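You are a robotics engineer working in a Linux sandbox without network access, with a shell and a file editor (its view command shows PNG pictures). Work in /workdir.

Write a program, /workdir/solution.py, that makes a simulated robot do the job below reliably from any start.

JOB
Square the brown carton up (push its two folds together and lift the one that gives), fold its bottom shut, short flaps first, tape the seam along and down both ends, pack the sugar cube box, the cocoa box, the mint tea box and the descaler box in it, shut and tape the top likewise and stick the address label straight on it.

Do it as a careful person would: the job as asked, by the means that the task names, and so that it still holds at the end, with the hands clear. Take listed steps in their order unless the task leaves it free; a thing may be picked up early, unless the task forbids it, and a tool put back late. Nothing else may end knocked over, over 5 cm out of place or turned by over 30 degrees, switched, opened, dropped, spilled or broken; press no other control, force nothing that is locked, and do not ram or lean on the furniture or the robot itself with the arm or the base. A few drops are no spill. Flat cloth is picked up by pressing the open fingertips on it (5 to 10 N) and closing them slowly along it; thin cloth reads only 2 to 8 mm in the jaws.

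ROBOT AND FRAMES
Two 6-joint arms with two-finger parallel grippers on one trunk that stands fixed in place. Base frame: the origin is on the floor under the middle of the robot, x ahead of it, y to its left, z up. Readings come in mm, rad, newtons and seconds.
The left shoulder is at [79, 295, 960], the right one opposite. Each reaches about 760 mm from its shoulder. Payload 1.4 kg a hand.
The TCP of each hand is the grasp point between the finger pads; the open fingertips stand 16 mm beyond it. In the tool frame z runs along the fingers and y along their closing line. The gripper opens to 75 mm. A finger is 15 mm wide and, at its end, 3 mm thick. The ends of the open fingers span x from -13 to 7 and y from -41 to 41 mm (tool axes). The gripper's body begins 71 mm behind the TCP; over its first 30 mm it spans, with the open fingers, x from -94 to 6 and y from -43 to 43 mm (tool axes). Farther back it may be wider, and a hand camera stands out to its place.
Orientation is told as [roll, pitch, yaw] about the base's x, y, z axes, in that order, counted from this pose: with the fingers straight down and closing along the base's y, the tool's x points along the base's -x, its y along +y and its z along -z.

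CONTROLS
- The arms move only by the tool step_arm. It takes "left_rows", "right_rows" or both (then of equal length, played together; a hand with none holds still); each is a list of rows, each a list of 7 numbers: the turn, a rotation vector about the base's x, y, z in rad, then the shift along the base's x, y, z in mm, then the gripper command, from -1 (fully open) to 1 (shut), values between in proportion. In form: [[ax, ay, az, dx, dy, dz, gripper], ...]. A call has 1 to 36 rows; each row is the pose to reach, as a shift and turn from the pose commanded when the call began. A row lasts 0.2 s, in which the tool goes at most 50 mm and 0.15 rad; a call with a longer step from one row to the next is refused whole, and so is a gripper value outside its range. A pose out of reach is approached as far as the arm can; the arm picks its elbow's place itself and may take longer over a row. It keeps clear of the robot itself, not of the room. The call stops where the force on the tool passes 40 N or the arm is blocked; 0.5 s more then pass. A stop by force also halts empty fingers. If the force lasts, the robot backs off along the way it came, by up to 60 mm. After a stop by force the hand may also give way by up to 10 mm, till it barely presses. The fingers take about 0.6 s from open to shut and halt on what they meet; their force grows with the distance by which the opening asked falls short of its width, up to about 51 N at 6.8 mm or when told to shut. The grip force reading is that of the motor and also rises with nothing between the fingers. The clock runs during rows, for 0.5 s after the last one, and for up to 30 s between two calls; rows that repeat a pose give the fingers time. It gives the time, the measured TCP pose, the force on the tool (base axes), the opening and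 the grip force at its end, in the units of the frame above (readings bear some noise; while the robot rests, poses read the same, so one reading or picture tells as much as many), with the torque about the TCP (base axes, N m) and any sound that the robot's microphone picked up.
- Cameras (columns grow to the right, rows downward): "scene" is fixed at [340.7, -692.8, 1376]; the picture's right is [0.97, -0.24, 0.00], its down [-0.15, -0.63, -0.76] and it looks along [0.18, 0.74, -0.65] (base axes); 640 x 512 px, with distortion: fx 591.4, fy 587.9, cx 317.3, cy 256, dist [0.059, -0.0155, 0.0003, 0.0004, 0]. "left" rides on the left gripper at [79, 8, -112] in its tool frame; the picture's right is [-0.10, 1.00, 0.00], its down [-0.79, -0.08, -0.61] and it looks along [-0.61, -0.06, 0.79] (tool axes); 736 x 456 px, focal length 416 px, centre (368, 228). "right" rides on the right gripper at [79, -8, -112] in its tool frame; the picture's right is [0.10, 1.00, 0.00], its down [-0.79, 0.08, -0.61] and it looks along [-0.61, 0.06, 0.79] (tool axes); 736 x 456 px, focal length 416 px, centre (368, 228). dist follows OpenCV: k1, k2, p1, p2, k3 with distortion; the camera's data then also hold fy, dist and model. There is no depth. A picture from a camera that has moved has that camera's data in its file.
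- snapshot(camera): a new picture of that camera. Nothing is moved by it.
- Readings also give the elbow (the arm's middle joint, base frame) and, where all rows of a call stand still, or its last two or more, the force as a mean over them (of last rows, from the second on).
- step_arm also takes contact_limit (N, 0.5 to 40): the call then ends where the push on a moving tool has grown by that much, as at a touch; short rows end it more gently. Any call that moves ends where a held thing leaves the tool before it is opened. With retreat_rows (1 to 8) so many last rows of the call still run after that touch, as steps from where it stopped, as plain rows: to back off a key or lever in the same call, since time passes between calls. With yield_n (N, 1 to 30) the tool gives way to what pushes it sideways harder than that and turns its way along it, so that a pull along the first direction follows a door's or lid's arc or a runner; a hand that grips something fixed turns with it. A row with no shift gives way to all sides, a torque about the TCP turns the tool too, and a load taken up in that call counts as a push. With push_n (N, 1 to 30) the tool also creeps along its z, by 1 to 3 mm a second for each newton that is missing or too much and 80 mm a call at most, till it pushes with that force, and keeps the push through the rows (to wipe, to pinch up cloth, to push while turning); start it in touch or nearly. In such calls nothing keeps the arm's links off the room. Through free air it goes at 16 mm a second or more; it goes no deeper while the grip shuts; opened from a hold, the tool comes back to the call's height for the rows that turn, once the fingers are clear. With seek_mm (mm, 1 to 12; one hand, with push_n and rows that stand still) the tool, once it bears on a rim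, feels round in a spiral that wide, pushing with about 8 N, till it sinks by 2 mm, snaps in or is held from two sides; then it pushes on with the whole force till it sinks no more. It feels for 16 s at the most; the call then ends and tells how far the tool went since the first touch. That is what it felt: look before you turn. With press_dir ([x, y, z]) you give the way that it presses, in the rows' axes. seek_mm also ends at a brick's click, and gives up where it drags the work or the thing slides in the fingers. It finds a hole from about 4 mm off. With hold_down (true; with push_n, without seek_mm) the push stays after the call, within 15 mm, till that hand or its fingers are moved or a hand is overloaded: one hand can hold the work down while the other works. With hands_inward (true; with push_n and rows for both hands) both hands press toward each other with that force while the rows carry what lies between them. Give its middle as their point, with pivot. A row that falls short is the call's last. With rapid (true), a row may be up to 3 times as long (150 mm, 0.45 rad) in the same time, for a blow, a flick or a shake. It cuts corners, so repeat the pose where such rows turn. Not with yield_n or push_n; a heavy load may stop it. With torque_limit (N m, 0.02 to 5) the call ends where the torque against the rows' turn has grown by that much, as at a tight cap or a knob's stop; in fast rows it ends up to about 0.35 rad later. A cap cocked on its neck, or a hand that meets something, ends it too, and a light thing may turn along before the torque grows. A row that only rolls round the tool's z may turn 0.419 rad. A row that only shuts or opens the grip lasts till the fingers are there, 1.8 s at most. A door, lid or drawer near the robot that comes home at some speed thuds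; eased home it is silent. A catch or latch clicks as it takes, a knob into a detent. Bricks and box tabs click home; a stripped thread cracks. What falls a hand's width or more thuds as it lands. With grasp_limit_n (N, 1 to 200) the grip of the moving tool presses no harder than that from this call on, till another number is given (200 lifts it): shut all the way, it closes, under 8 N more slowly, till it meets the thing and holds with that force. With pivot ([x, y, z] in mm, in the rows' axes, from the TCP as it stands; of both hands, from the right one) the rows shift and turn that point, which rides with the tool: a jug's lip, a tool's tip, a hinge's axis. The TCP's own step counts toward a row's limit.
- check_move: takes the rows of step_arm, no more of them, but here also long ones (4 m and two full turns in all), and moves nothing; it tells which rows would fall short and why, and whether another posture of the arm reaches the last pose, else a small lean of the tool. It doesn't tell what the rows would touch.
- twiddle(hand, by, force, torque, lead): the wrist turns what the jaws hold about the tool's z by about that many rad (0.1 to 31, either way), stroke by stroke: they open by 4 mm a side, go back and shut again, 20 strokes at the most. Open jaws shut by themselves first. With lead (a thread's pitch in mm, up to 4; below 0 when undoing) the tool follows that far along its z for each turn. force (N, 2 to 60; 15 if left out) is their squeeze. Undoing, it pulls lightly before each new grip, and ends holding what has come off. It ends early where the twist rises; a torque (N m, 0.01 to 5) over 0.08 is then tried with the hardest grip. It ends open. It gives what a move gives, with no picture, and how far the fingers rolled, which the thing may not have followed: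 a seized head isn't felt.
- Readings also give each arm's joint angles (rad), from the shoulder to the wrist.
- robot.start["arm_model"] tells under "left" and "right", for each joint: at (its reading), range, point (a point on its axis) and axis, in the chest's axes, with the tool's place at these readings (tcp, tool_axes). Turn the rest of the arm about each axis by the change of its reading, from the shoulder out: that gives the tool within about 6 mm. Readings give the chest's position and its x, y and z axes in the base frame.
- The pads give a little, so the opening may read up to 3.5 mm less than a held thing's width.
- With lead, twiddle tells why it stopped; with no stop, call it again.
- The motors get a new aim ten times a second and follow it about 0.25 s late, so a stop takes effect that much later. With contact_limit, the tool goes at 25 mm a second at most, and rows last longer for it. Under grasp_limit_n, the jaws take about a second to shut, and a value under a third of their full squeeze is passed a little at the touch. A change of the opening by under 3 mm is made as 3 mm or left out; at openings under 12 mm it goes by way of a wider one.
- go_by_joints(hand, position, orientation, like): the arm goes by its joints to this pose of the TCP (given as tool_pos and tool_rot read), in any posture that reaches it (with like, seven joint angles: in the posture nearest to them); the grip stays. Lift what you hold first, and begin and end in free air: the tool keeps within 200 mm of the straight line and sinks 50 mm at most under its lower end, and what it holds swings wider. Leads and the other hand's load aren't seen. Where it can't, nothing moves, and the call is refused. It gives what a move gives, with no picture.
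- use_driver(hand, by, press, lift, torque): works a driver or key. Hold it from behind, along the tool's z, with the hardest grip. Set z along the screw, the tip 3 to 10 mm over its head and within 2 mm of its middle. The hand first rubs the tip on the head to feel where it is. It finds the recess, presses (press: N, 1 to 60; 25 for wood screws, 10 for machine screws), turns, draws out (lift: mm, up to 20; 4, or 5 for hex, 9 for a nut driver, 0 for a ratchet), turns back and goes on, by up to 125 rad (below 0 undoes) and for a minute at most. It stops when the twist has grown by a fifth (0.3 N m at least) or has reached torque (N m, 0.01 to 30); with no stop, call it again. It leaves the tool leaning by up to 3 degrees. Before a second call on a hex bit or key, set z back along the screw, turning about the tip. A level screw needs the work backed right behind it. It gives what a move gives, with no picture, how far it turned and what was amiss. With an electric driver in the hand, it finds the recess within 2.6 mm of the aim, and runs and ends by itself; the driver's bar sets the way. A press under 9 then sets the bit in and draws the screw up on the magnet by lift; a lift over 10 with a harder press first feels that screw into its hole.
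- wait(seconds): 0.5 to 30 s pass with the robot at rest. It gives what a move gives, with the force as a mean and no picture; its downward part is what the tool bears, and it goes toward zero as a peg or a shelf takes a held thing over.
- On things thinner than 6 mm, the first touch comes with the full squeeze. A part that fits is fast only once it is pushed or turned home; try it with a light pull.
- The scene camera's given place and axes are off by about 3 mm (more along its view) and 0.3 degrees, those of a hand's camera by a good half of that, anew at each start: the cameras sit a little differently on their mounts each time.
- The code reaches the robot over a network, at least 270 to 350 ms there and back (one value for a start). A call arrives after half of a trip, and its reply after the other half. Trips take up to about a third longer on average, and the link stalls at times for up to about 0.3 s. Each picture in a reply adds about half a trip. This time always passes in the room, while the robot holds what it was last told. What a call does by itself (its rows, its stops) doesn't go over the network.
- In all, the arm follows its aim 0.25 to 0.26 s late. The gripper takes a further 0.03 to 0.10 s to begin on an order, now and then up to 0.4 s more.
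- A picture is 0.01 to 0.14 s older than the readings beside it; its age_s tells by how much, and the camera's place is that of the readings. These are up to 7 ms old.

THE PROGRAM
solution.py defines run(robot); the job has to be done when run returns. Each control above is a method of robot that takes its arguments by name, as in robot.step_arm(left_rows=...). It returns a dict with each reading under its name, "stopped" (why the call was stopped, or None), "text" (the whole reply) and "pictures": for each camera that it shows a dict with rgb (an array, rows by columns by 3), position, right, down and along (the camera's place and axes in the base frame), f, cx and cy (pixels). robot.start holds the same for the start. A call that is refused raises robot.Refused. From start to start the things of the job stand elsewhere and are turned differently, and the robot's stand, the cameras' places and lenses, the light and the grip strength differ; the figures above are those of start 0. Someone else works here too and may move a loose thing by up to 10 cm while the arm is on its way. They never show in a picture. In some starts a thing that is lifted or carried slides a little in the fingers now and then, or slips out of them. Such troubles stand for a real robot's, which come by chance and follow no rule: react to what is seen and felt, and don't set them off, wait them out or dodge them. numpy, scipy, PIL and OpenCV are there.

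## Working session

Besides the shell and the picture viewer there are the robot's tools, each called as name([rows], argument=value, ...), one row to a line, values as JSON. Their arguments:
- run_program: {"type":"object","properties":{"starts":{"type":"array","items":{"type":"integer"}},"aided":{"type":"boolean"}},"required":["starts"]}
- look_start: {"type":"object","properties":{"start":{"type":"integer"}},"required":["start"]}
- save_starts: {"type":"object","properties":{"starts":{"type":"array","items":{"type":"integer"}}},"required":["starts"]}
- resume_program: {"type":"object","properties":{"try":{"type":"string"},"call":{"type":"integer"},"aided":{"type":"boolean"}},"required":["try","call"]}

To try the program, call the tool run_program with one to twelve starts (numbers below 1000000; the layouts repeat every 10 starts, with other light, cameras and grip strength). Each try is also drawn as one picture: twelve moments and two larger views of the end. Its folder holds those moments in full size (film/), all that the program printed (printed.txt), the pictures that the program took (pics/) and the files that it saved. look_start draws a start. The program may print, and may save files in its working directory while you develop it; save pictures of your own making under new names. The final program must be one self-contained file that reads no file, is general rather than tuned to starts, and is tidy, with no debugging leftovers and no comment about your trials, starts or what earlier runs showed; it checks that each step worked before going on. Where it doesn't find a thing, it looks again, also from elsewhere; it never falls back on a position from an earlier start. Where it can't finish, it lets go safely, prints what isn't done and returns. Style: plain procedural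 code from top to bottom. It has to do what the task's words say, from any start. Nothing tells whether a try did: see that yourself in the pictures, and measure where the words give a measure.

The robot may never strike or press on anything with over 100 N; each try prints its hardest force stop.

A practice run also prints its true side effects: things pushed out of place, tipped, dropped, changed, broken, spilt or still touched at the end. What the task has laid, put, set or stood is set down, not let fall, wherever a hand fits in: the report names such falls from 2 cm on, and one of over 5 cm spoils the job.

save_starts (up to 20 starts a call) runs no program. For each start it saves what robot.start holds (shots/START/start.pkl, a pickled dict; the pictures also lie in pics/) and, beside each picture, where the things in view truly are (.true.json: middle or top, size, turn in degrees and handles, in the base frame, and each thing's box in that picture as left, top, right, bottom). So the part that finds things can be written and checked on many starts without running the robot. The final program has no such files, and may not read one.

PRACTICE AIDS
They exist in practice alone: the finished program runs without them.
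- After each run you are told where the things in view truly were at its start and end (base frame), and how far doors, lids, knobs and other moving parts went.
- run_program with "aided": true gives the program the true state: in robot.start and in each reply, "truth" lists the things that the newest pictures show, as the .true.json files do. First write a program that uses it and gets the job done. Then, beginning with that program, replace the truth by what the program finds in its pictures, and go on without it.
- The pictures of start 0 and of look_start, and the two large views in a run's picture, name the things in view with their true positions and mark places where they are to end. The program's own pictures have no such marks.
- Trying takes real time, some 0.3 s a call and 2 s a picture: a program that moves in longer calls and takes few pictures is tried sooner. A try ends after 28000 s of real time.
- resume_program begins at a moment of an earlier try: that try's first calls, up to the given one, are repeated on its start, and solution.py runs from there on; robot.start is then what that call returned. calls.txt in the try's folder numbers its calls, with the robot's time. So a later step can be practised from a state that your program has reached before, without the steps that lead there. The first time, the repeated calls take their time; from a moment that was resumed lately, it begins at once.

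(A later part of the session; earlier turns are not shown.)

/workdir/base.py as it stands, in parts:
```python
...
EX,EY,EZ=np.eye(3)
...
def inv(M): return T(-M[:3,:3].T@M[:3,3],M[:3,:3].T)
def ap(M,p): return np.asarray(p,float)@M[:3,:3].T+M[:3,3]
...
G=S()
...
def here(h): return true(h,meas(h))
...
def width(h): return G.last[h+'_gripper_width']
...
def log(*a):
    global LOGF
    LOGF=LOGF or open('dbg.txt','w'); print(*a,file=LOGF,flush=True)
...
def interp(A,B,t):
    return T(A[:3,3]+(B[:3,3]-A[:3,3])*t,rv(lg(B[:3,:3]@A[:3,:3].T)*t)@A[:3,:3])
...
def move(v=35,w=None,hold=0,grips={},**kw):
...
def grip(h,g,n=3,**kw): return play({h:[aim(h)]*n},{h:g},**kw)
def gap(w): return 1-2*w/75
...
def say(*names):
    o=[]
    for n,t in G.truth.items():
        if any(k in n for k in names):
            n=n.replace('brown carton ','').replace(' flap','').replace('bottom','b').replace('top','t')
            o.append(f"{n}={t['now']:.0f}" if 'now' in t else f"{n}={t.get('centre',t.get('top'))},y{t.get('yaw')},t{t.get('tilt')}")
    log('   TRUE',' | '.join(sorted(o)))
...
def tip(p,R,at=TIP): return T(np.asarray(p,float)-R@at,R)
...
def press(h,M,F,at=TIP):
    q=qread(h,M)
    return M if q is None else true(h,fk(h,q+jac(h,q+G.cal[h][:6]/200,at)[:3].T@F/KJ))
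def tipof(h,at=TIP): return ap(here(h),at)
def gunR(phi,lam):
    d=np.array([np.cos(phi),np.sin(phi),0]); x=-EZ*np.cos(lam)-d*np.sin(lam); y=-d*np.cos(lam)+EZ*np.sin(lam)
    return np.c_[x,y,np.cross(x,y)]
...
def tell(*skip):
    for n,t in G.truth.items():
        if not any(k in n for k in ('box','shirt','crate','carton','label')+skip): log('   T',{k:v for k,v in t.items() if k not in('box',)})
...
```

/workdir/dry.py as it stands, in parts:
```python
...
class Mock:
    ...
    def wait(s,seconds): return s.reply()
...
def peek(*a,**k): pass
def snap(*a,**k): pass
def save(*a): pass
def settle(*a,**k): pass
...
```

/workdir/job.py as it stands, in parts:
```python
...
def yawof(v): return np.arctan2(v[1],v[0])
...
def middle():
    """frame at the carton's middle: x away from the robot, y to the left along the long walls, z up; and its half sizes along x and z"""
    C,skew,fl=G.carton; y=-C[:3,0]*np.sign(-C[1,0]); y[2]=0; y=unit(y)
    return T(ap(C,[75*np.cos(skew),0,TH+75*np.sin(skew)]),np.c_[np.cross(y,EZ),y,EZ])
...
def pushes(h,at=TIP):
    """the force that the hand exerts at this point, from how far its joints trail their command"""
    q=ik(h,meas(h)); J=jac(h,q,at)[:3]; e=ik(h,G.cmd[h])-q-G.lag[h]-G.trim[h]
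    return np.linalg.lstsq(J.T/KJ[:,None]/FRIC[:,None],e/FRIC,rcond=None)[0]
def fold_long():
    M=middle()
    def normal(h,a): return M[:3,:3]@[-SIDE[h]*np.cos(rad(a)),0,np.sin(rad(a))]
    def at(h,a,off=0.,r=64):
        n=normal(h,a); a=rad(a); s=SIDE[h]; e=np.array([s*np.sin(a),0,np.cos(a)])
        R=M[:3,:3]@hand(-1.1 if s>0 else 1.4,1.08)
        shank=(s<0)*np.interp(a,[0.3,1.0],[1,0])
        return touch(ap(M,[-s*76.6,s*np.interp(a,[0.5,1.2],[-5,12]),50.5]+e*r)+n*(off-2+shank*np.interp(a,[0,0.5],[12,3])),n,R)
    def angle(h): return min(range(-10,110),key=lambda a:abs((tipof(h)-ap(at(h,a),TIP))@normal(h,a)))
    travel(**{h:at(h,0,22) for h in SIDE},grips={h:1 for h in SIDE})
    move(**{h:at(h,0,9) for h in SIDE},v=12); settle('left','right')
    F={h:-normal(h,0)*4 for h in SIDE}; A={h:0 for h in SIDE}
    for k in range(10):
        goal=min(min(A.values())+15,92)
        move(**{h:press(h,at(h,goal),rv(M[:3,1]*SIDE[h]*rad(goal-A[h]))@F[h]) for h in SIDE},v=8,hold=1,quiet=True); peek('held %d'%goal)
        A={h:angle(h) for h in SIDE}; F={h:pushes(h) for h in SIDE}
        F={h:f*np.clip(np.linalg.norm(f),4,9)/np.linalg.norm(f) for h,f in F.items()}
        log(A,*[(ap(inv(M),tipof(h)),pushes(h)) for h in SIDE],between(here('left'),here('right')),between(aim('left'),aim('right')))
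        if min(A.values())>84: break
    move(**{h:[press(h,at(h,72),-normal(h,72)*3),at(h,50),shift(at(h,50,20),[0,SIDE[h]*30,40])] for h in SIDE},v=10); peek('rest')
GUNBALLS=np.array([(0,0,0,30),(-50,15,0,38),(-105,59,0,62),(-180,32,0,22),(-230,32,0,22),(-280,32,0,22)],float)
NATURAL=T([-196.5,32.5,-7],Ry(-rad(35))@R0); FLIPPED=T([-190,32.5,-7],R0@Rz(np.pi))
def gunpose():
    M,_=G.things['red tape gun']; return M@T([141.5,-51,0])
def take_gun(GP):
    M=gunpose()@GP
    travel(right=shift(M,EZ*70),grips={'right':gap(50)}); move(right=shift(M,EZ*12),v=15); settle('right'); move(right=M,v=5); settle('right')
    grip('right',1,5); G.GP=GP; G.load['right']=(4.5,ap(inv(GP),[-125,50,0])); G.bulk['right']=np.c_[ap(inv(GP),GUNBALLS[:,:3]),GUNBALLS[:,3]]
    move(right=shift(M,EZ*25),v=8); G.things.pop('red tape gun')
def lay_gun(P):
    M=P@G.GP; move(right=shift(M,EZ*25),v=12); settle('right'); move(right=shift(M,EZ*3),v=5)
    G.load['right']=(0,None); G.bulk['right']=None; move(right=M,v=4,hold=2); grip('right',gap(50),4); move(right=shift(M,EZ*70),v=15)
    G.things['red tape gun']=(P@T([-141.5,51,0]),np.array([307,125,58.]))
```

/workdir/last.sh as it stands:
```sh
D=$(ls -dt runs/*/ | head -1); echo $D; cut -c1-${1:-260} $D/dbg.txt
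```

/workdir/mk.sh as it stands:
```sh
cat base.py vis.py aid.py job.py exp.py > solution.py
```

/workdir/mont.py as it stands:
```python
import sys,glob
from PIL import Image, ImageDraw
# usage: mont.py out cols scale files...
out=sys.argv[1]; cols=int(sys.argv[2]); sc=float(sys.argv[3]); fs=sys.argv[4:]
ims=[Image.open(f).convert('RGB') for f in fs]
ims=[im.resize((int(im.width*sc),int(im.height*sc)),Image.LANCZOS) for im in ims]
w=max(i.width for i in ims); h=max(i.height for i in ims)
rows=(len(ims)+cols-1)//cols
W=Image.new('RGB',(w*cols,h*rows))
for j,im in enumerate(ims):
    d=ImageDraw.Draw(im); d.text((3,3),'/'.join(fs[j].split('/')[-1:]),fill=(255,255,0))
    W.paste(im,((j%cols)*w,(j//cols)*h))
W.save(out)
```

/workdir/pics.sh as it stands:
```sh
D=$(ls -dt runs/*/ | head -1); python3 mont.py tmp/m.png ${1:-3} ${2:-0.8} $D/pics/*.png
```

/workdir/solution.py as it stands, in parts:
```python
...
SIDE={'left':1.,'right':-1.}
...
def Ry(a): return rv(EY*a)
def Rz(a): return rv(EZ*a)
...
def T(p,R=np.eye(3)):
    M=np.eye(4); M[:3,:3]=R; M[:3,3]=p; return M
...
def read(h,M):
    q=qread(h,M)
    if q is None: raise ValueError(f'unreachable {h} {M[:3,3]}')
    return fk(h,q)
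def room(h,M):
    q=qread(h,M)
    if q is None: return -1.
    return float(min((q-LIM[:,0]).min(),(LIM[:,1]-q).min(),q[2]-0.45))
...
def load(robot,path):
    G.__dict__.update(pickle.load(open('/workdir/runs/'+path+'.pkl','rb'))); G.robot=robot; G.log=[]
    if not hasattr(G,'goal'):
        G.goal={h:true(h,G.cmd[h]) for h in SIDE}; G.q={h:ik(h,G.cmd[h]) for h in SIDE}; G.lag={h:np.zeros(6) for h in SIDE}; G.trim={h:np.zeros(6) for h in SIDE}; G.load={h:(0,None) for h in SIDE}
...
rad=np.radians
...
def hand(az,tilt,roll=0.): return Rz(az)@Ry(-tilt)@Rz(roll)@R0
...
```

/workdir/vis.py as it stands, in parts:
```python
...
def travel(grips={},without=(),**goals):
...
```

```bash
cd /workdir; cat > t.py <<'E'
exec(open('solution.py').read())
load(None,'045_start2/st_short')
def best(h,pos,phi,A=(0,25,50,78)):
    M=T(pos,Rz(rad(phi-90))); s=SIDE[h]; o=[]
    for flip in (0,1):
        b0=(-9,)
        for gam in (0,10,20,30,40,50):
            m=min(room(h,M@T([-s*76.6,s*86,50.5]+np.array([s*np.sin(rad(a)),0,np.cos(rad(a))])*55,Ry(s*rad(a))@hand(-s*np.pi/2,np.pi/2-rad(gam),flip*np.pi))) for a in A)
            b0=max(b0,(m,gam))
        o.append('%5.2f/%2d'%b0)
    return ' '.join(o)
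for z in (876,802):
  for x,y in ((390,-25),(430,-25),(470,-25),(430,-80),(470,-80),(500,-80)):
    print(z,x,y)
    for h in SIDE: print('   ',h[0],' | '.join(best(h,(x,y,z),phi) for phi in (80,90,100,110,120)))
E
python3 t.py
```

```text
876 390 -25
    l -0.25/ 0 -0.43/10 |  0.05/ 0 -0.24/20 |  0.20/10 -0.35/40 |  0.24/20 -0.63/50 |  0.29/30 -0.96/50
    r  0.22/50  0.20/50 |  0.26/40  0.38/30 |  0.01/30  0.10/30 | -1.00/50 -1.00/50 | -1.00/50 -1.00/50
876 430 -25
    l -0.62/ 0 -0.58/10 |  0.15/ 0 -0.33/20 |  0.17/10 -0.39/40 |  0.21/20 -0.54/50 |  0.29/20 -0.87/50
    r  0.35/50  0.21/50 |  0.33/20  0.42/30 | -1.00/50 -1.00/50 | -1.00/50 -1.00/50 | -1.00/50 -1.00/50
876 470 -25
    l -1.00/50 -0.76/10 |  0.13/ 0 -0.51/20 |  0.19/ 0 -0.39/30 |  0.29/10 -0.48/50 |  0.39/20 -0.80/50
    r  0.37/40  0.22/50 |  0.24/20  0.31/20 | -1.00/50 -1.00/50 | -1.00/50 -1.00/50 | -1.00/50 -1.00/50
876 430 -80
    l  0.09/ 0 -0.44/10 |  0.22/ 0 -0.44/30 |  0.31/10 -0.52/40 |  0.35/20 -0.72/50 |  0.39/30 -0.99/30
    r  0.26/40  0.36/30 |  0.06/30  0.15/30 | -1.00/50 -1.00/50 | -1.00/50 -1.00/50 | -1.00/50 -1.00/50
876 470 -80
    l  0.07/ 0 -0.61/10 |  0.25/ 0 -0.59/20 |  0.28/10 -0.45/40 |  0.31/10 -0.65/50 |  0.39/20 -0.93/30
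    r  0.34/30  0.39/30 | -1.00/50 -0.08/30 | -1.00/50 -1.00/50 | -1.00/50 -1.00/50 | -1.00/50 -1.00/50
876 500 -80
    l  0.05/ 0 -0.92/10 |  0.23/ 0 -0.49/20 |  0.31/ 0 -0.69/40 |  0.39/10 -0.60/50 |  0.47/20 -0.96/20
    r  0.34/20  0.38/30 | -1.00/50 -1.00/50 | -1.00/50 -1.00/50 | -1.00/50 -1.00/50 | -1.00/50 -1.00/50
802 390 -25
    l -0.42/ 0 -0.27/10 |  0.01/10 -0.21/30 |  0.07/30 -0.31/50 |  0.10/20 -0.63/50 |  0.18/30 -0.97/50
    r -0.18/50 -0.07/20 | -0.08/10  0.16/20 |  0.15/20  0.32/30 | -0.06/50 -0.03/50 | -1.00/50 -1.00/50
802 430 -25
    l -0.76/ 0 -0.44/10 | -0.00/10 -0.17/20 |  0.13/10 -0.28/40 |  0.21/20 -0.55/50 |  0.26/30 -0.87/50
    r -0.05/50  0.03/30 |  0.07/10  0.29/20 |  0.07/40  0.14/40 | -1.00/50 -1.00/50 | -1.00/50 -1.00/50
802 470 -25
    l -1.00/50 -0.64/10 |  0.03/ 0 -0.37/20 |  0.16/10 -0.39/30 |  0.19/20 -0.48/50 |  0.23/30 -0.80/50
    r  0.08/50  0.15/30 |  0.18/20  0.36/30 | -1.00/50 -1.00/50 | -1.00/50 -1.00/50 | -1.00/50 -1.00/50
802 430 -80
    l  0.04/ 0 -0.47/10 |  0.11/10 -0.28/30 |  0.15/20 -0.41/50 |  0.21/20 -0.72/50 |  0.28/30 -0.99/30
    r -0.10/10  0.15/10 |  0.12/20  0.30/30 | -0.02/50  0.02/50 | -1.00/50 -1.00/50 | -1.00/50 -1.00/50
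802 470 -80
    l  0.07/ 0 -0.48/10 |  0.10/ 0 -0.55/30 |  0.26/10 -0.45/40 |  0.32/20 -0.65/50 |  0.36/30 -0.94/30
    r  0.05/10  0.27/20 |  0.17/30  0.21/40 | -1.00/50 -1.00/50 | -1.00/50 -1.00/50 | -1.00/50 -1.00/50
802 500 -80
    l  0.05/ 0 -0.97/ 0 |  0.17/ 0 -0.50/20 |  0.26/10 -0.56/40 |  0.29/20 -0.60/50 |  0.33/30 -0.96/20
    r  0.15/10  0.32/20 | -1.00/50 -1.00/50 | -1.00/50 -1.00/50 | -1.00/50 -1.00/50 | -1.00/50 -1.00/50
```

```bash
cd /workdir; python3 - <<'E'
s=open('job.py').read()
a=s.index('def fold_long'); b=s.index('GUNBALLS=')
s=s[:a]+'''def roll_flap(h,turn=None):
    M=middle(); s=SIDE[h]; N=M if turn is None else turn
    def at(M,a,back=0.,F=0.):
        a=rad(a); R=Ry(s*a)@hand(-s*np.pi/2,rad(70 if s>0 else 60),0 if s>0 else np.pi)
        P=M@T([-s*76.6,s*88,50.5]+np.array([s*np.sin(a),0,np.cos(a)])*(48 if s>0 else 52),R)@T([0,0,-back])
        return press(h,P,-EZ*F) if F else P
    travel(**{h:at(M,0,50)},grips={h:gap(40)}); move(**{h:at(M,0,36)},v=12); settle(h); move(**{h:at(M,0)},v=10); settle(h)
    grip(h,1,5); peek('pinch')
    for A in ((3,10,20,30),(40,50,60),(70,82)):
        move(**{h:[at(M,a,0,3) for a in A]},v=8,w=0.07,hold=1); peek('held %d'%A[-1])
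    wait(3)
    move(**{h:[at(interp(M,N,t),a,0,F) for t,a,F in ((0,66,1.5),(0.5,60,0.7),(1,55,0.5),(1,46,0))]},v=8,w=0.06,hold=1); peek('back')
    grip(h,gap(16),4); move(**{h:at(N,46,45)},v=10); peek('rest')
'''+s[b:]
open('job.py','w').write(s)
E
cat > exp.py <<'E'
def run(robot):
    load(robot,'045_start2/st_short'); peek()
    roll_flap('right',T([440,-50,876.4],Rz(rad(25)))); save('far'); roll_flap('left'); save('long')
E
sh mk.sh; python3 dry.py; cat tmp/dry/dbg.txt | grep -v "^#"
```

```text
travel right 1 lack 0
MARGIN right -1.0 NoneTraceback (most recent call last):
  File "/workdir/dry.py", line 26, in <module>
    run(m); print('dry ok, calls',G.n,'worst',m.worst); os.system('grep MARGIN dbg.txt | head -5')
    ~~~^^^
  File "<string>", line 636, in run
  File "<string>", line 620, in roll_flap
  File "<string>", line 147, in move
  File "<string>", line 116, in play
  File "<string>", line 106, in command
ValueError: unreachable right [ 514.2 -146.9  975.5]
```

```bash
cd /workdir; cat > t.py <<'E'
exec(open('solution.py').read())
load(None,'045_start2/st_short')
h='right'; s=-1
for pos in ((440,-50,876.4),(420,-25,876.4),(440,0,876)):
  for phi in (90,100,108,115):
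    M=T(pos,Rz(rad(phi-90)))
    for gam in (30,40):
      print(pos,phi,gam,[round(room(h,M@T([-s*76.6,s*88,50.5]+np.array([s*np.sin(rad(a)),0,np.cos(rad(a))])*52,Ry(s*rad(a))@hand(-s*np.pi/2,np.pi/2-rad(gam),np.pi))@T([0,0,-b])),2) for a,b in ((0,50),(0,0),(46,45),(46,0),(60,0),(80,0))])
E
python3 t.py
```

```text
(440, -50, 876.4) 90 30 [-0.06, 0.26, 0.41, 0.48, 0.48, 0.47]
(440, -50, 876.4) 90 40 [-0.08, 0.2, 0.61, 0.53, 0.53, 0.42]
(440, -50, 876.4) 100 30 [-1.0, -1.0, 0.34, 0.38, 0.34, 0.31]
(440, -50, 876.4) 100 40 [-1.0, -1.0, 0.51, 0.56, 0.52, 0.5]
(440, -50, 876.4) 108 30 [-1.0, -1.0, 0.32, 0.33, 0.26, 0.19]
(440, -50, 876.4) 108 40 [-1.0, -1.0, 0.46, 0.49, 0.43, 0.37]
(440, -50, 876.4) 115 30 [-1.0, -1.0, -1.0, 0.19, 0.22, 0.1]
(440, -50, 876.4) 115 40 [-1.0, -1.0, 0.39, 0.45, 0.36, 0.26]
(420, -25, 876.4) 90 30 [0.15, 0.45, 0.45, 0.47, 0.48, 0.4]
(420, -25, 876.4) 90 40 [0.11, 0.36, 0.56, 0.45, 0.47, 0.36]
(420, -25, 876.4) 100 30 [-1.0, -0.1, 0.36, 0.41, 0.39, 0.37]
(420, -25, 876.4) 100 40 [-1.0, -0.1, 0.54, 0.6, 0.58, 0.51]
(420, -25, 876.4) 108 30 [-1.0, -1.0, 0.32, 0.35, 0.3, 0.24]
(420, -25, 876.4) 108 40 [-1.0, -1.0, 0.48, 0.52, 0.47, 0.43]
(420, -25, 876.4) 115 30 [-1.0, -1.0, 0.12, 0.32, 0.24, 0.15]
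(420, -25, 876.4) 115 40 [-1.0, -1.0, 0.44, 0.47, 0.39, 0.32]
(440, 0, 876) 90 30 [0.2, 0.36, 0.5, 0.4, 0.44, 0.44]
(440, 0, 876) 90 40 [0.11, 0.36, 0.48, 0.4, 0.43, 0.4]
(440, 0, 876) 100 30 [-1.0, -1.0, 0.39, 0.44, 0.43, 0.43]
(440, 0, 876) 100 40 [-1.0, -1.0, 0.57, 0.58, 0.57, 0.54]
(440, 0, 876) 108 30 [-1.0, -1.0, 0.34, 0.37, 0.33, 0.29]
(440, 0, 876) 108 40 [-1.0, -1.0, 0.5, 0.54, 0.51, 0.48]
(440, 0, 876) 115 30 [-1.0, -1.0, 0.18, 0.33, 0.26, 0.19]
(440, 0, 876) 115 40 [-1.0, -1.0, 0.46, 0.49, 0.42, 0.36]
```

```bash
cd /workdir; python3 - <<'E'
s=open('job.py').read()
s=s.replace("P=M@T([-s*76.6,s*88,50.5]+np.array([s*np.sin(a),0,np.cos(a)])*(48 if s>0 else 52),R)@T([0,0,-back])","P=M@T([-s*76.6,s*(88+back),50.5]+np.array([s*np.sin(a),0,np.cos(a)])*(48 if s>0 else 52),R)")
s=s.replace("rad(70 if s>0 else 60)","rad(70 if s>0 else 54)")
open('job.py','w').write(s)
E
sed -i 's/T(\[440,-50,876.4\],Rz(rad(25)))/T([425,-30,876.4],Rz(rad(25)))/' exp.py
sh mk.sh; python3 dry.py; cat tmp/dry/dbg.txt | grep -v "^#"
```

```text
MARGIN left 0.009680967118459227 [ 0.2  0.9  1.2  1.5  0.2 -1. ]
MARGIN left -0.7879209428116476 [ 0.2  1.3  0.8  2.3  0.1 -1.5]
MARGIN left -0.6616418736179162 [ 0.2  1.2  0.9  2.2  0.2 -1.4]
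MARGIN left -0.04556849344812286 [ 0.1  0.7  1.4  1.6  0.3 -1.3]
dry ok, calls 156 worst (-0.7989658316680259, 'left', 151, array([ 0.2,  1.3,  0.8,  2.3,  0.1, -1.5]))
travel right 1 lack 0
travel left 1 lack 0
MARGIN left 0.009680967118459227 [ 0.2  0.9  1.2  1.5  0.2 -1. ]
MARGIN left -0.7879209428116476 [ 0.2  1.3  0.8  2.3  0.1 -1.5]
MARGIN left -0.6616418736179162 [ 0.2  1.2  0.9  2.2  0.2 -1.4]
MARGIN left -0.04556849344812286 [ 0.1  0.7  1.4  1.6  0.3 -1.3]
```

```bash
cd /workdir; python3 - <<'E'
s=open('job.py').read()
s=s.replace("grip(h,gap(16),4); move(**{h:at(N,46,45)},v=10); peek('rest')","grip(h,gap(16),4); move(**{h:at(N,46,42)},v=10); G.carton=(N@inv(M)@G.carton[0],)+G.carton[1:]; peek('rest')")
open('job.py','w').write(s)
E
sh mk.sh; python3 dry.py; cat tmp/dry/dbg.txt | grep -v "^#"
```

```text
dry ok, calls 156 worst (0.19945196014705147, 'right', 134, array([-0. ,  0.8,  1.1,  1.3,  0.6,  1.4]))
travel right 1 lack 0
travel left 1 lack 0
```

resume_program(try="045_start2", call=134, aided=true)

```text
start 2: the program ran to its end; ended at 400 s after 40 calls; force stops 0; side effects: none; picture: runs/050_start2/film.png
truly, at the start (base frame, mm): brown carton middle [455.0, 44.0, 752.0], turned -90.0 degrees; sugar cube box middle [360.0, 244.0, 768.0], turned 0.0 degrees; brown carton inside top [410.0, 44.0, 828.0], turned -90.0 degrees; cocoa box middle [360.0, 344.0, 770.0], turned 0.0 degrees; mint tea box middle [485.0, 244.0, 770.0], turned 0.0 degrees; descaler box middle [485.0, 344.0, 765.0], turned 0.0 degrees; address label middle [614.0, 269.0, 825.0], turned -90.0 degrees; brown carton front bottom flap middle [366.0, 44.0, 752.0], turned to 0.0 degrees (shut 90.0, open 0.0); brown carton left bottom flap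 middle [370.0, 74.0, 758.0], turned to 0.0 degrees (shut 90.0, open 0.0); brown carton back bottom flap middle [366.0, -106.0, 761.0], turned to 0.0 degrees (shut 90.0, open 0.0); brown carton right bottom flap middle [370.0, -136.0, 754.0], turned to -0.0 degrees (shut 90.0, open 0.0); brown carton left wall middle [455.0, 74.0, 758.0], turned to 2.0 degrees (shut 90.0, open 0.0); brown carton back wall middle [455.0, -106.0, 761.0], turned to 178.0 degrees (shut 90.0, open 0.0); brown carton right wall middle [455.0, -136.0, 754.0], turned to 2.0 degrees (shut 90.0, open 0.0); brown carton left top flap middle [540.0, 74.0, 758.0], turned to 0.0 degrees (shut 90.0, open 0.0); brown carton front top flap middle [544.0, 44.0, 752.0], turned to 0.0 degrees (shut 90.0, open 0.0)
truly, at the end (base frame, mm): brown carton middle [358.0, -55.0, 876.0], turned -65.0 degrees; sugar cube box middle [360.0, 244.0, 768.0], turned 0.0 degrees; brown carton inside top [427.0, -22.0, 921.0], turned -65.0 degrees; cocoa box middle [360.0, 344.0, 770.0], turned 0.0 degrees; mint tea box middle [485.0, 244.0, 770.0], turned 0.0 degrees; descaler box middle [485.0, 344.0, 765.0], turned 0.0 degrees; address label middle [614.0, 269.0, 825.0], turned -90.0 degrees; brown carton left bottom flap middle [398.0, 37.0, 919.0], turned to 96.9 degrees (shut 90.0, open 0.0); brown carton right bottom flap middle [459.0, -88.0, 918.0], turned to 97.2 degrees (shut 90.0, open 0.0); brown carton right wall middle [473.0, -123.0, 876.0], turned to 87.4 degrees (shut 90.0, open 0.0); brown carton front bottom flap middle [382.0, -43.0, 955.0], turned to 44.2 degrees (shut 90.0, open 0.0); brown carton back bottom flap middle [476.0, -8.0, 955.0], turned to 44.1 degrees (shut 90.0, open 0.0);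 brown carton back wall middle [500.0, 4.0, 876.0], turned to 92.6 degrees (shut 90.0, open 0.0); brown carton right top flap middle [473.0, -123.0, 792.0], turned to -0.0 degrees (shut 90.0, open 0.0); brown carton front top flap middle [358.0, -54.0, 788.0], turned to 0.5 degrees (shut 90.0, open 0.0); brown carton back top flap middle [499.0, 3.0, 788.0], turned to 1.0 degrees (shut 90.0, open 0.0)
truly, parts that move: brown carton front bottom flap turns from 90 (shut) to 0 (open) degrees: 0 at the start, 0 to 78.2 on the way, 44.2 at the end; brown carton left bottom flap turns from 90 (shut) to 0 (open) degrees: 0 at the start, 0 to 97 on the way, 96.9 at the end; brown carton back bottom flap turns from 90 (shut) to 0 (open) degrees: 0 at the start, -0.3 to 79.3 on the way, 44.1 at the end; brown carton right bottom flap turns from 90 (shut) to 0 (open) degrees: -0 at the start, -0 to 97.4 on the way, 97.2 at the end; brown carton left wall turns from 90 (shut) to 0 (open) degrees: 2 at the start, 2 to 90.7 on the way, 87.4 at the end; brown carton back wall turns from 90 (shut) to 0 (open) degrees: 178 at the start, 89.3 to 178 on the way, 92.6 at the end; brown carton right wall turns from 90 (shut) to 0 (open) degrees: 2 at the start, 2 to 90.7 on the way, 87.4 at the end; brown carton left top flap turns from 90 (shut) to 0 (open) degrees: 0 at the start, 0 to 0 on the way, -0 at the end
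SAVED far call 155
SAVED long call 174
```

```bash
cd /workdir; sh last.sh; sh pics.sh 5 0.5
```

```text
runs/050_start2/
   TRUE  mid [427.5 -25.5 876.4] u [  -1.4 -100.    -0.1] w [   0.     0.1 -100. ] skew 90 flaps [ 0. 97.  0. 97.  1. -0.  1. -0.] 10 0.9
travel right 1 lack 0
#137 t=336.0 R [ 502.  -149.4  976.1] e=[-0.3  1.2 -2.7] r=[-0.   0.4  0.2] F=[ 5.2 -1.3 -0.1] w=39.9/0.1; 
   settled 2 ('right', array([-0.9,  0.8,  0.8]))
#140 t=340.0 R [ 502.9 -115.7  980.7] e=[ 0.1 -1.1  1.9] r=[ 0.  -0.1 -0. ] F=[ 8.  -2.2  1.5] w=39.9/0.1; 
   settled 1 ('right', array([-0.3, -0.1,  0.9]))
#142 t=343.3 R [ 502.6 -114.6  979.6] e=[-0.2 -0.   0.7] r=[ 0.2 -0.4 -0.1] F=[ 6.2 -1.5  0.6] w=2.7/53.8; 
   TRUE pinch mid [428.1 -25.3 876.4] u [  -1.3 -100.    -0.1] w [   0.1    0.1 -100. ] skew 90 flaps [ 0. 97. -0. 97.  1. -0.  1. -0.] 12 0.8
#144 t=347.0 R [ 476.4 -115.9  972.3] e=[ 1.8  1.6 18.6] r=[ 2.5 -1.1  0.3] F=[ 3.6 -0.6  3.6] w=2.7/53.8; 
   TRUE held 30 mid [427.7 -26.  876.7] u [  -2.7 -100.    -0.4] w [   0.1    0.4 -100. ] skew 91 flaps [ 0. 97. 27. 97.  1. -0.  1. -0.] 11 0.7
#146 t=350.3 R [ 455.8 -114.7  952.1] e=[ 1.1  1.3 16.7] r=[ 1.3 -2.1  0.5] F=[-0.5 -1.4  5.4] w=2.7/54.1; 
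   TRUE held 60 mid [427.6 -25.6 876.5] u [  -2.3 -100.    -0.1] w [   0.1    0.1 -100. ] skew 90 flaps [ 0. 97. 57. 97.  1. -0.  1. -0.] 10 0.8
#148 t=353.1 R [ 449.4 -114.6  932.2] e=[ 1.2  0.1 14.5] r=[ 0.8 -2.   0.1] F=[ 1.2 -1.3  3.7] w=2.7/53.9; 
   TRUE held 82 mid [428.1 -25.1 876.3] u [  -1.5 -100.     0.1] w [   0.1   -0.1 -100. ] skew 90 flaps [ 0. 97. 79. 97.  1. -0.  1. -0.] 10 0.8
#151 t=362.0 R [496.8 -93.9 964.4] e=[-0.9 -0.7  1.4] r=[-0.1 -0.4 -0.3] F=[-5.3  1.1  0. ] w=2.7/54.2; 
   TRUE back mid [424.5 -25.1 877.1] u [ 41.3 -91.1  -0.1] w [   1.     0.5 -100. ] skew 87 flaps [ 0. 97. 45. 97.  0. -0.  1. -0.] 11 0.8
#153 t=364.7 R [497.2 -94.8 964.7] e=[-0.5 -1.6  1.7] r=[-0.1 -0.3 -0.5] F=[ 0.5 -0.3  0. ] w=15.6/0.0; 
#154 t=366.6 R [ 515.5 -130.9  967.1] e=[-0.   0.4  4.1] r=[-0.1 -0.6 -0.2] F=[-9.2  3.  -0.9] w=15.6/0.1; 
   TRUE rest mid [426.  -24.6 876.3] u [ 41.3 -91.1  -0. ] w [  -0.   -0. -100.] skew 87 flaps [ 0. 97. 45. 97.  0. -0.  1. -0.] 10 0.9
travel left 1 lack 0
#157 t=371.6 L [305.2  56.6 976.6] e=[ 0.2 -0.1  1.8] r=[ 0.1 -0.3  0.2] F=[-1.9  3.6 -0.8] w=39.9/0.0; 
   settled 2 ('left', array([ 0.3,  0.1, -0.3]))
#160 t=375.7 L [319.1  24.  974.7] e=[-0.8  0.1 -0.1] r=[ 0.1 -0.   0.1] F=[-1.3  3.2 -2.1] w=39.9/0.1; 
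   settled 0 ('left', array([-0.8,  0.2, -0.1]))
#161 t=377.7 L [319.9  23.7 975.4] e=[ 0.  -0.2  0.6] r=[-0.1 -0.1  0.3] F=[-2.2  2.3  0. ] w=2.7/53.9; 
   TRUE pinch mid [425.1 -25.  876.6] u [ 41.6 -90.9  -0.1] w [  -0.2   -0.  -100. ] skew 87 flaps [ 0. 97. 45. 97.  0. -0.  1. -0.] 10 0.8
#163 t=381.6 L [342.8  34.1 968.2] e=[ 6.1 -4.5 16.3] r=[-1.6 -4.8 -0.9] F=[-3.2  1.1  2.5] w=2.7/53.6; 
   TRUE held 30 mid [426.7 -25.1 876.8] u [ 41.4 -91.    0.3] w [   0.2   -0.2 -100. ] skew 88 flaps [28. 97. 45. 97.  0. -0.  1. -0.] 10 0.6
#165 t=385.0 L [360.1  40.6 950.8] e=[ 4.1 -2.3 11.9] r=[-1.  -3.7 -0.5] F=[-1.3  0.4  3.5] w=2.7/54.0; 
   TRUE held 60 mid [428.5 -26.  876.6] u [ 41.8 -90.8   0. ] w [  -0.1   -0.1 -100. ] skew 89 flaps [58. 97. 45. 97.  0. -0.  1. -0.] 10 0.8
#167 t=387.9 L [367.   43.8 937.5] e=[ 5.4 -0.4 13. ] r=[-1.  -4.6  0.2] F=[-3.7  0.4  6.5] w=2.7/54.5; 
   TRUE held 82 mid [431.1 -25.8 879.8] u [ 42.1 -90.7   1.6] w [  -1.4   -2.5 -100. ] skew 89 flaps [78. 97. 44. 97.  0. -0.  1. -0.] 11 0.7
#170 t=395.7 L [353.2  38.6 960.4] e=[1.9 0.5 0.3] r=[ 0.1 -0.4  0.2] F=[ 3.6 -0.2 -0.3] w=2.7/53.7; 
   TRUE back mid [428.8 -25.5 877. ] u [ 41.7 -90.9  -0.1] w [  -0.2   -0.  -100. ] skew 87 flaps [46. 97. 44. 97.  0. -0.  1. -0.] 10 0.7
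#172 t=398.0 L [352.5  38.8 959.6] e=[ 1.2  0.6 -0.5] r=[ 0.2 -0.3  0.1] F=[ 3.4 -0.6 -0.9] w=15.6/0.0; 
#173 t=399.8 L [334.9  76.2 961.3] e=[ 0.9 -0.2  1.2] r=[ 0.  -0.2  0.2] F=[ 6.  -2.3 -1.5] w=15.6/0.1; 
   TRUE rest mid [428.7 -25.5 876.5] u [ 41.7 -90.9  -0.1] w [  -0.2    0.  -100. ] skew 87 flaps [44. 97. 44. 97.  0. -0.  1. -0.] 10 0.8
```

View /workdir/tmp/m.png

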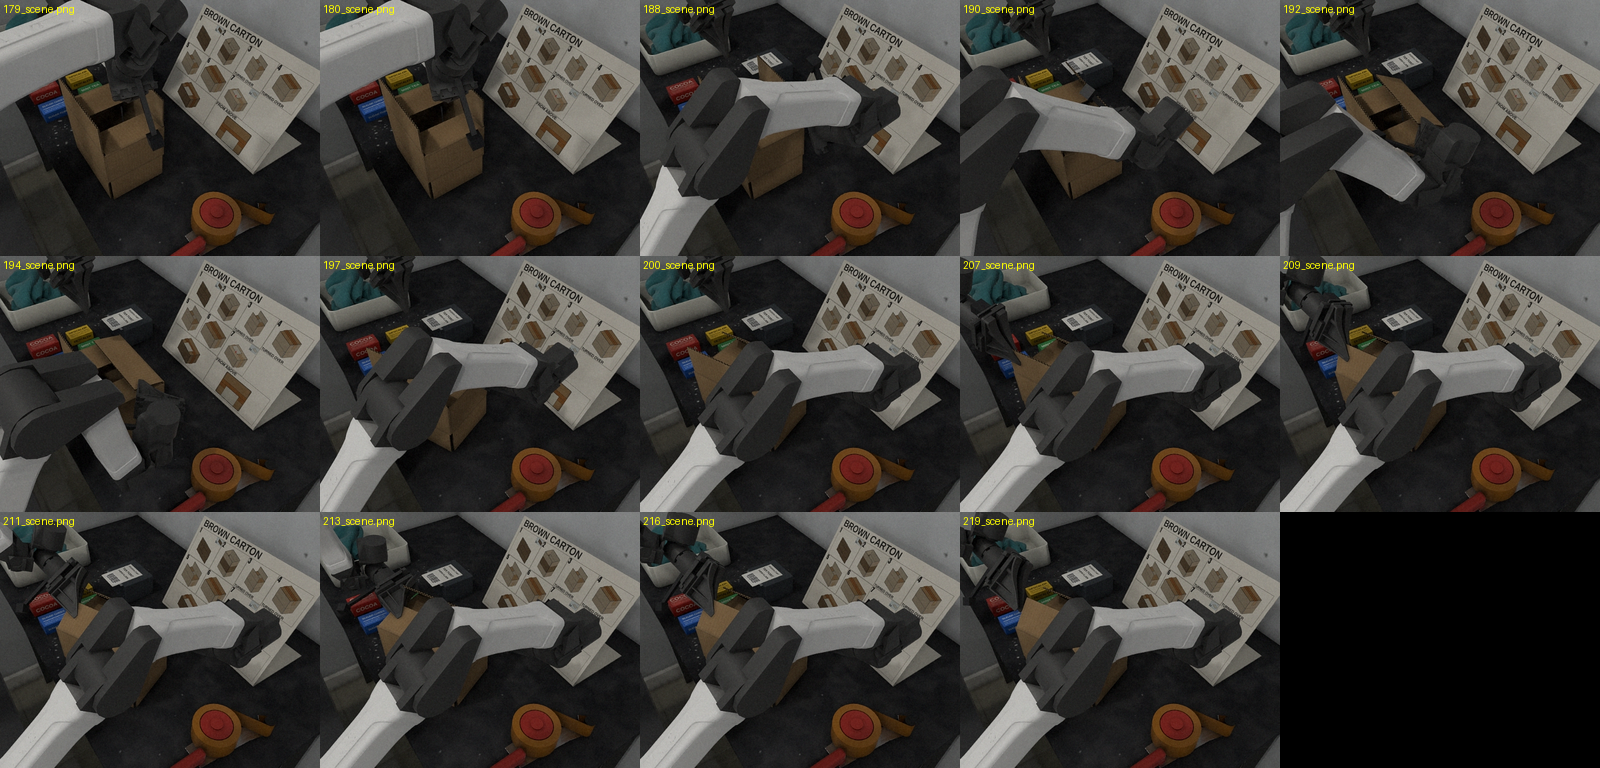

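```bash
cd /workdir; cat >> job.py <<'E'
def straddle(M,y,z,F=0.):
    return press('left',tip(ap(M,[0,y,z]),M[:3,:3]@hand(-np.pi/2,0.75),np.array([7,0,16.])),-EZ*F)
def hold_flaps(M,y):
    travel(left=straddle(M,y,118),grips={'left':gap(68)}); move(left=straddle(M,y,100),v=10); settle('left')
    way=[(88,1,66),(78,4,60),(68,7,52),(60,9,44),(54,11,38),(52,13,34)]
    for z,F,w in way:
        move(left=straddle(M,y,z,F),grips={'left':gap(w)},v=8,quiet=True); log(z,ap(inv(M),tipof('left',np.array([7,0,16.]))),pushes('left'),width('left'))
    peek('hold')
def roller(M,y,z,lam,F=(0,0)):
    at=ap(inv(G.GP),[0,0,0])
    P=T(ap(M,[0,y,z]),gunR(yawof(M[:3,1]),rad(lam)))@G.GP
    return press('right',P,M[:3,1]*F[0]-EZ*F[1],at)
def rollerat(M): return ap(inv(M),ap(here('right')@inv(G.GP),[0,0,0]))
E
cat > exp.py <<'E'
def run(robot):
    load(robot,'050_start2/st_long'); peek()
    P=gunpose(); take_gun(NATURAL); lay_gun(P@T([-105.5,59,0],Rz(rad(58)))@T([105.5,-59,0])); peek(); say('gun')
    take_gun(FLIPPED); M=middle()
    travel(right=roller(M,-165,15,0)); settle('right'); peek(); say('gun'); log(ap(here('right')@inv(G.GP),[-141.5,51,0])); save('gun')
    hold_flaps(M,25); save('hold')
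E
sh mk.sh; python3 dry.py; cat tmp/dry/dbg.txt | grep -v "^#"
```

```text
dry ok, calls 198 worst (0.3042826168127072, 'left', 190, array([ 0.1, -0.1,  2.4, -0.1,  0.3,  0.1]))
travel right 1 lack 0
   TRUE 
travel right 1 lack 0
travel right 1 lack 0
   TRUE 
[ 524.3 -219.3 1089. ]
travel left 3 lack 0
88 [-2.  27.6 77.9] [-1.1  1.6  2.4] 68.0
78 [-6.4 40.1 51.1] [-1.   1.5  2.6] 66.0
68 [-11.6  53.8  25.5] [-0.9  1.4  2.7] 60.0
60 [-15.5  63.6   7.8] [-0.8  1.3  2.8] 52.0
54 [-20.7  75.9  -7.9] [-0.4  0.9  2.7] 44.0
52 [-26.1  88.3 -19. ] [0.  0.4 2.6] 38.0
```

```bash
cd /workdir; sed -i 's/hand(-np.pi\/2,0.75),np.array/hand(-np.pi\/2,0.55),np.array/' job.py; sh mk.sh; python3 dry.py
```

```text
dry ok, calls 198 worst (0.3042826168127072, 'left', 190, array([ 0.1, -0.1,  2.4, -0.1,  0.3,  0.1]))
```

resume_program(try="050_start2", call=174, aided=true)

```text
start 2: the program ran to its end; ended at 480 s after 38 calls; force stops 0; side effects: parcel back bottom is still touched; parcel front bottom is still touched; parcel gun is still touched; picture: runs/051_start2/film.png
truly, at the start (base frame, mm): brown carton middle [455.0, 44.0, 752.0], turned -90.0 degrees; sugar cube box middle [360.0, 244.0, 768.0], turned 0.0 degrees; brown carton inside top [410.0, 44.0, 828.0], turned -90.0 degrees; cocoa box middle [360.0, 344.0, 770.0], turned 0.0 degrees; mint tea box middle [485.0, 244.0, 770.0], turned 0.0 degrees; descaler box middle [485.0, 344.0, 765.0], turned 0.0 degrees; address label middle [614.0, 269.0, 825.0], turned -90.0 degrees; brown carton front bottom flap middle [366.0, 44.0, 752.0], turned to 0.0 degrees (shut 90.0, open 0.0); brown carton left bottom flap middle [370.0, 74.0, 758.0], turned to 0.0 degrees (shut 90.0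, open 0.0); brown carton back bottom flap middle [366.0, -106.0, 761.0], turned to 0.0 degrees (shut 90.0, open 0.0); brown carton right bottom flap middle [370.0, -136.0, 754.0], turned to -0.0 degrees (shut 90.0, open 0.0); brown carton left wall middle [455.0, 74.0, 758.0], turned to 2.0 degrees (shut 90.0, open 0.0); brown carton back wall middle [455.0, -106.0, 761.0], turned to 178.0 degrees (shut 90.0, open 0.0); brown carton right wall middle [455.0, -136.0, 754.0], turned to 2.0 degrees (shut 90.0, open 0.0); brown carton left top flap middle [540.0, 74.0, 758.0], turned to 0.0 degrees (shut 90.0, open 0.0); brown carton front top flap middle [544.0, 44.0, 752.0], turned to 0.0 degrees (shut 90.0, open 0.0)
truly, at the end (base frame, mm): brown carton middle [359.0, -54.0, 876.0], turned -65.0 degrees; sugar cube box middle [360.0, 244.0, 768.0], turned 0.0 degrees; brown carton inside top [429.0, -21.0, 921.0], turned -65.0 degrees; cocoa box middle [360.0, 344.0, 770.0], turned 0.0 degrees; descaler box middle [485.0, 344.0, 765.0], turned 0.0 degrees; address label middle [614.0, 269.0, 825.0], turned -90.0 degrees; brown carton front bottom flap middle [394.0, -38.0, 927.0], turned to 90.5 degrees (shut 90.0, open 0.0); brown carton left bottom flap middle [400.0, 38.0, 919.0], turned to 96.8 degrees (shut 90.0, open 0.0); brown carton back bottom flap middle [467.0, -11.0, 927.0], turned to 90.5 degrees (shut 90.0, open 0.0); red tape gun middle [521.0, -221.0, 1034.0], turned 136.0 degrees; brown carton right bottom flap middle [461.0, -86.0, 918.0], turned to 97.2 degrees (shut 90.0, open 0.0); brown carton back wall middle [501.0, 5.0, 876.0], turned to 92.6 degrees (shut 90.0, open 0.0); brown carton right wall middle [475.0, -121.0, 876.0], turned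 to 87.4 degrees (shut 90.0, open 0.0); brown carton front top flap middle [360.0, -54.0, 788.0], turned to 0.3 degrees (shut 90.0, open 0.0); brown carton back top flap middle [500.0, 4.0, 788.0], turned to 1.8 degrees (shut 90.0, open 0.0); brown carton right top flap middle [475.0, -122.0, 792.0], turned to -0.0 degrees (shut 90.0, open 0.0)
truly, parts that move: brown carton front bottom flap turns from 90 (shut) to 0 (open) degrees: 0 at the start, 0 to 90.5 on the way, 90.5 at the end; brown carton left bottom flap turns from 90 (shut) to 0 (open) degrees: 0 at the start, 0 to 97 on the way, 96.8 at the end; brown carton back bottom flap turns from 90 (shut) to 0 (open) degrees: 0 at the start, -0.3 to 90.5 on the way, 90.5 at the end; brown carton right bottom flap turns from 90 (shut) to 0 (open) degrees: -0 at the start, -0 to 97.4 on the way, 97.2 at the end; brown carton left wall turns from 90 (shut) to 0 (open) degrees: 2 at the start, 2 to 90.7 on the way, 87.4 at the end; brown carton back wall turns from 90 (shut) to 0 (open) degrees: 178 at the start, 89.3 to 178 on the way, 92.6 at the end; brown carton right wall turns from 90 (shut) to 0 (open) degrees: 2 at the start, 2 to 90.7 on the way, 87.4 at the end; brown carton left top flap turns from 90 (shut) to 0 (open) degrees: 0 at the start, 0 to 0 on the way, -0 at the end
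SAVED gun call 203
SAVED hold call 212
```

```bash
cd /workdir; sh last.sh | tail -22; sh pics.sh 3 0.8
```

```text
travel right 1 lack 0
#193 t=440.4 R [ 493.7 -410.1  782.4] e=[-0.3 -1.2 -1.6] r=[-0.1  0.2 -0.1] F=[ 1.1 -0.2  2.6] w=49.8/0.1; 
   settled 1 ('right', array([ 0.6, -0.6, -1.2]))
#195 t=443.0 R [ 491.3 -407.9  768.7] e=[-2.7  1.  -3.3] r=[ 0.3  0.4 -0.2] F=[-2.5  1.2  1.7] w=49.8/0.0; 
   settled 2 ('right', array([ 1. , -0.3,  0. ]))
#198 t=447.4 R [ 495.1 -409.2  772.8] e=[ 1.2 -0.3  0.8] r=[-0.1 -0.2  0.1] F=[-2.3  0.8  0.4] w=21.9/54.1; 
#199 t=449.1 R [ 494.9 -408.4  796.7] e=[ 0.9  0.5 -0.3] r=[ 0.3 -0.   0.1] F=[ 0.3 -0.3 -6.9] w=21.9/53.9; 
travel right 1 lack 0
   settled 2 ('right', array([-0.3,  0.7,  0.9]))
   TRUE  mid [428.7 -25.3 876.4] u [ 41.9 -90.8  -0.3] w [  -0.2    0.3 -100. ] skew 87 flaps [44. 97. 44. 97.  0. -0.  1. -0.] 9 0.8
   TRUE red tape gun=[522.0, -221.0, 1034.0],y132.0,t90
[ 519.2 -220.8 1033.8]
travel left 2 lack 0
#205 t=470.2 L [417.7  -0.5 993.7] e=[ 0.5 -0.  -0. ] r=[ 0.2 -0.1  0. ] F=[ 8.  -4.8  4.1] w=67.5/0.1; 
   settled 0 ('left', array([ 0.5,  0. , -0. ]))
88 [ 1.2 24.1 90. ] [-0.1 -0.1 -1.1] 64.8
78 [ 0.3 24.8 79.2] [ 0.2 -0.4 -4. ] 60.6
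68 [ 0.1 25.5 66.1] [-0.3  0.2 -5.6] 51.6
60 [ 0.1 26.6 57.1] [-0.2  0.1 -7.6] 43.5
54 [-0.1 27.3 47.4] [-0.5  0.4 -8.5] 38.1
52 [-0.8 28.5 46. ] [ -0.1   0.1 -11. ] 34.2
   TRUE hold mid [430.5 -24.3 876.3] u [ 42.  -90.7  -0. ] w [  -0.   -0. -100.] skew 87 flaps [90. 97. 90. 97.  0. -0.  1. -0.] 10 0.7
```

View /workdir/tmp/m.png

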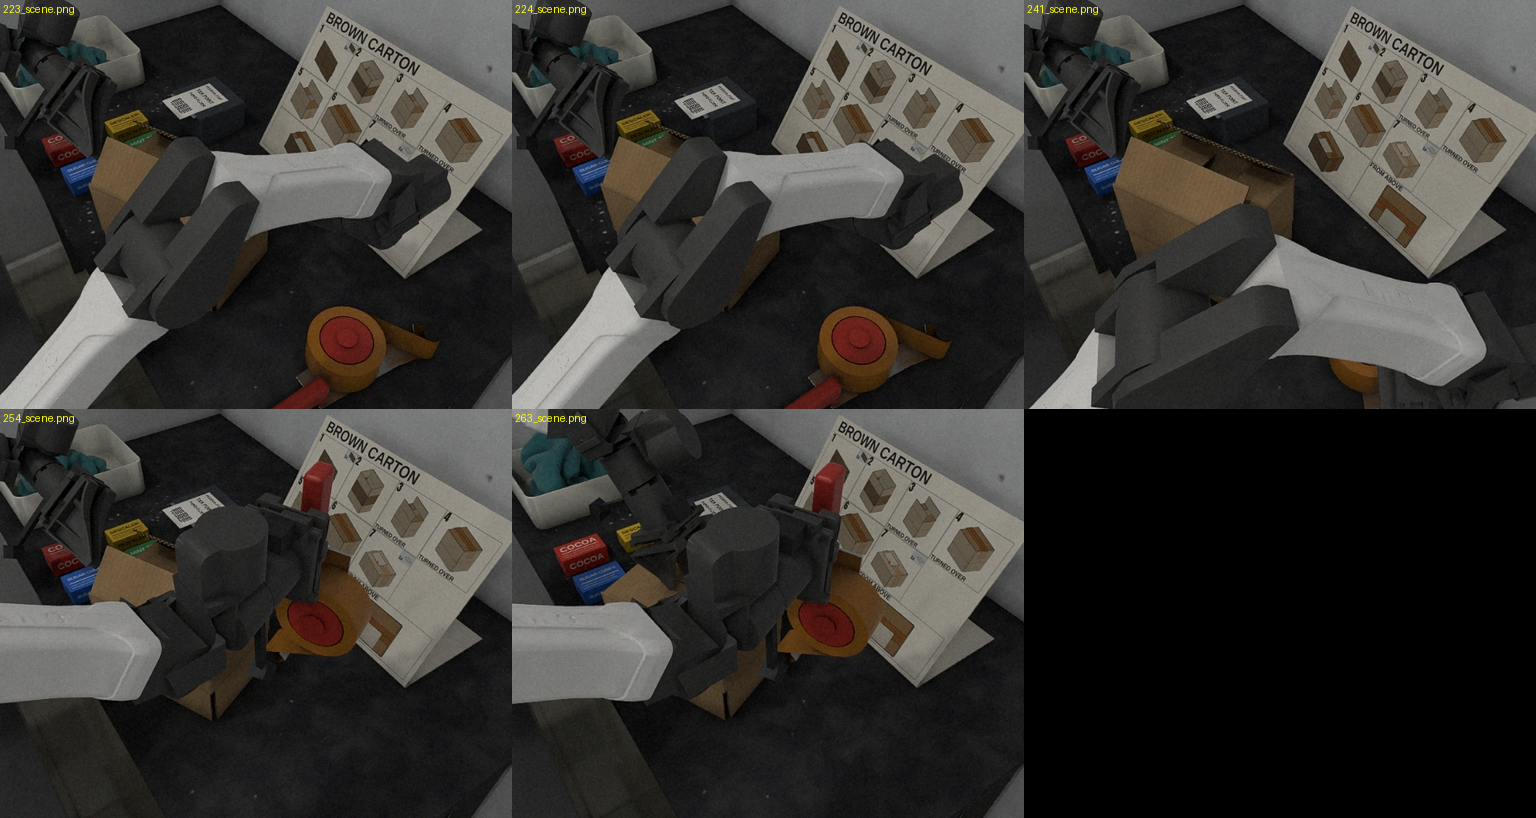

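```bash
cd /workdir; cat > exp.py <<'E'
def st(tag,M):
    log(tag,'roller',rollerat(M),pushes('right',ap(inv(G.GP),[0,0,0])),'left',ap(inv(M),tipof('left',np.array([7,0,16.]))),pushes('left'),G.last['stopped'])
def run(robot):
    load(robot,'051_start2/st_hold'); M=middle()
    move(right=roller(M,-128,5,0),v=10,quiet=True); settle('right',at=ap(inv(G.GP),[0,0,0])); st('near',M); snap('left')
    move(right=roller(M,-120,5,0,(3.5,0)),v=5,hold=3,quiet=True); st('touch',M); peek(); say('gun')
    move(right=roller(M,-120,25,0,(3,0)),v=5,hold=1,quiet=True); st('up',M)
    move(right=roller(M,-120,47,0,(3,0)),v=5,hold=1,quiet=True); st('up',M); peek()
    move(right=[roller(M,-107-13*np.cos(a),49+14*np.sin(a),0,(3*np.cos(a),3*np.sin(a))) for a in (0.4,0.8,1.2,1.57)],v=5,hold=1,quiet=True); st('corner',M); snap('left')
    move(right=roller(M,-80,63,0,(0,4)),v=5,hold=1,quiet=True); st('top',M)
    move(right=roller(M,-40,63,0,(0,4)),v=5,hold=1,quiet=True); st('top',M); peek(); say('gun'); snap('left'); tell(); save('t1')
E
sh mk.sh; python3 dry.py
```

```text
dry ok, calls 219 worst (0.7751471700762647, 'right', 213, array([ 0.2, -0.1,  2.3, -0.7,  1.3,  0. ]))
```

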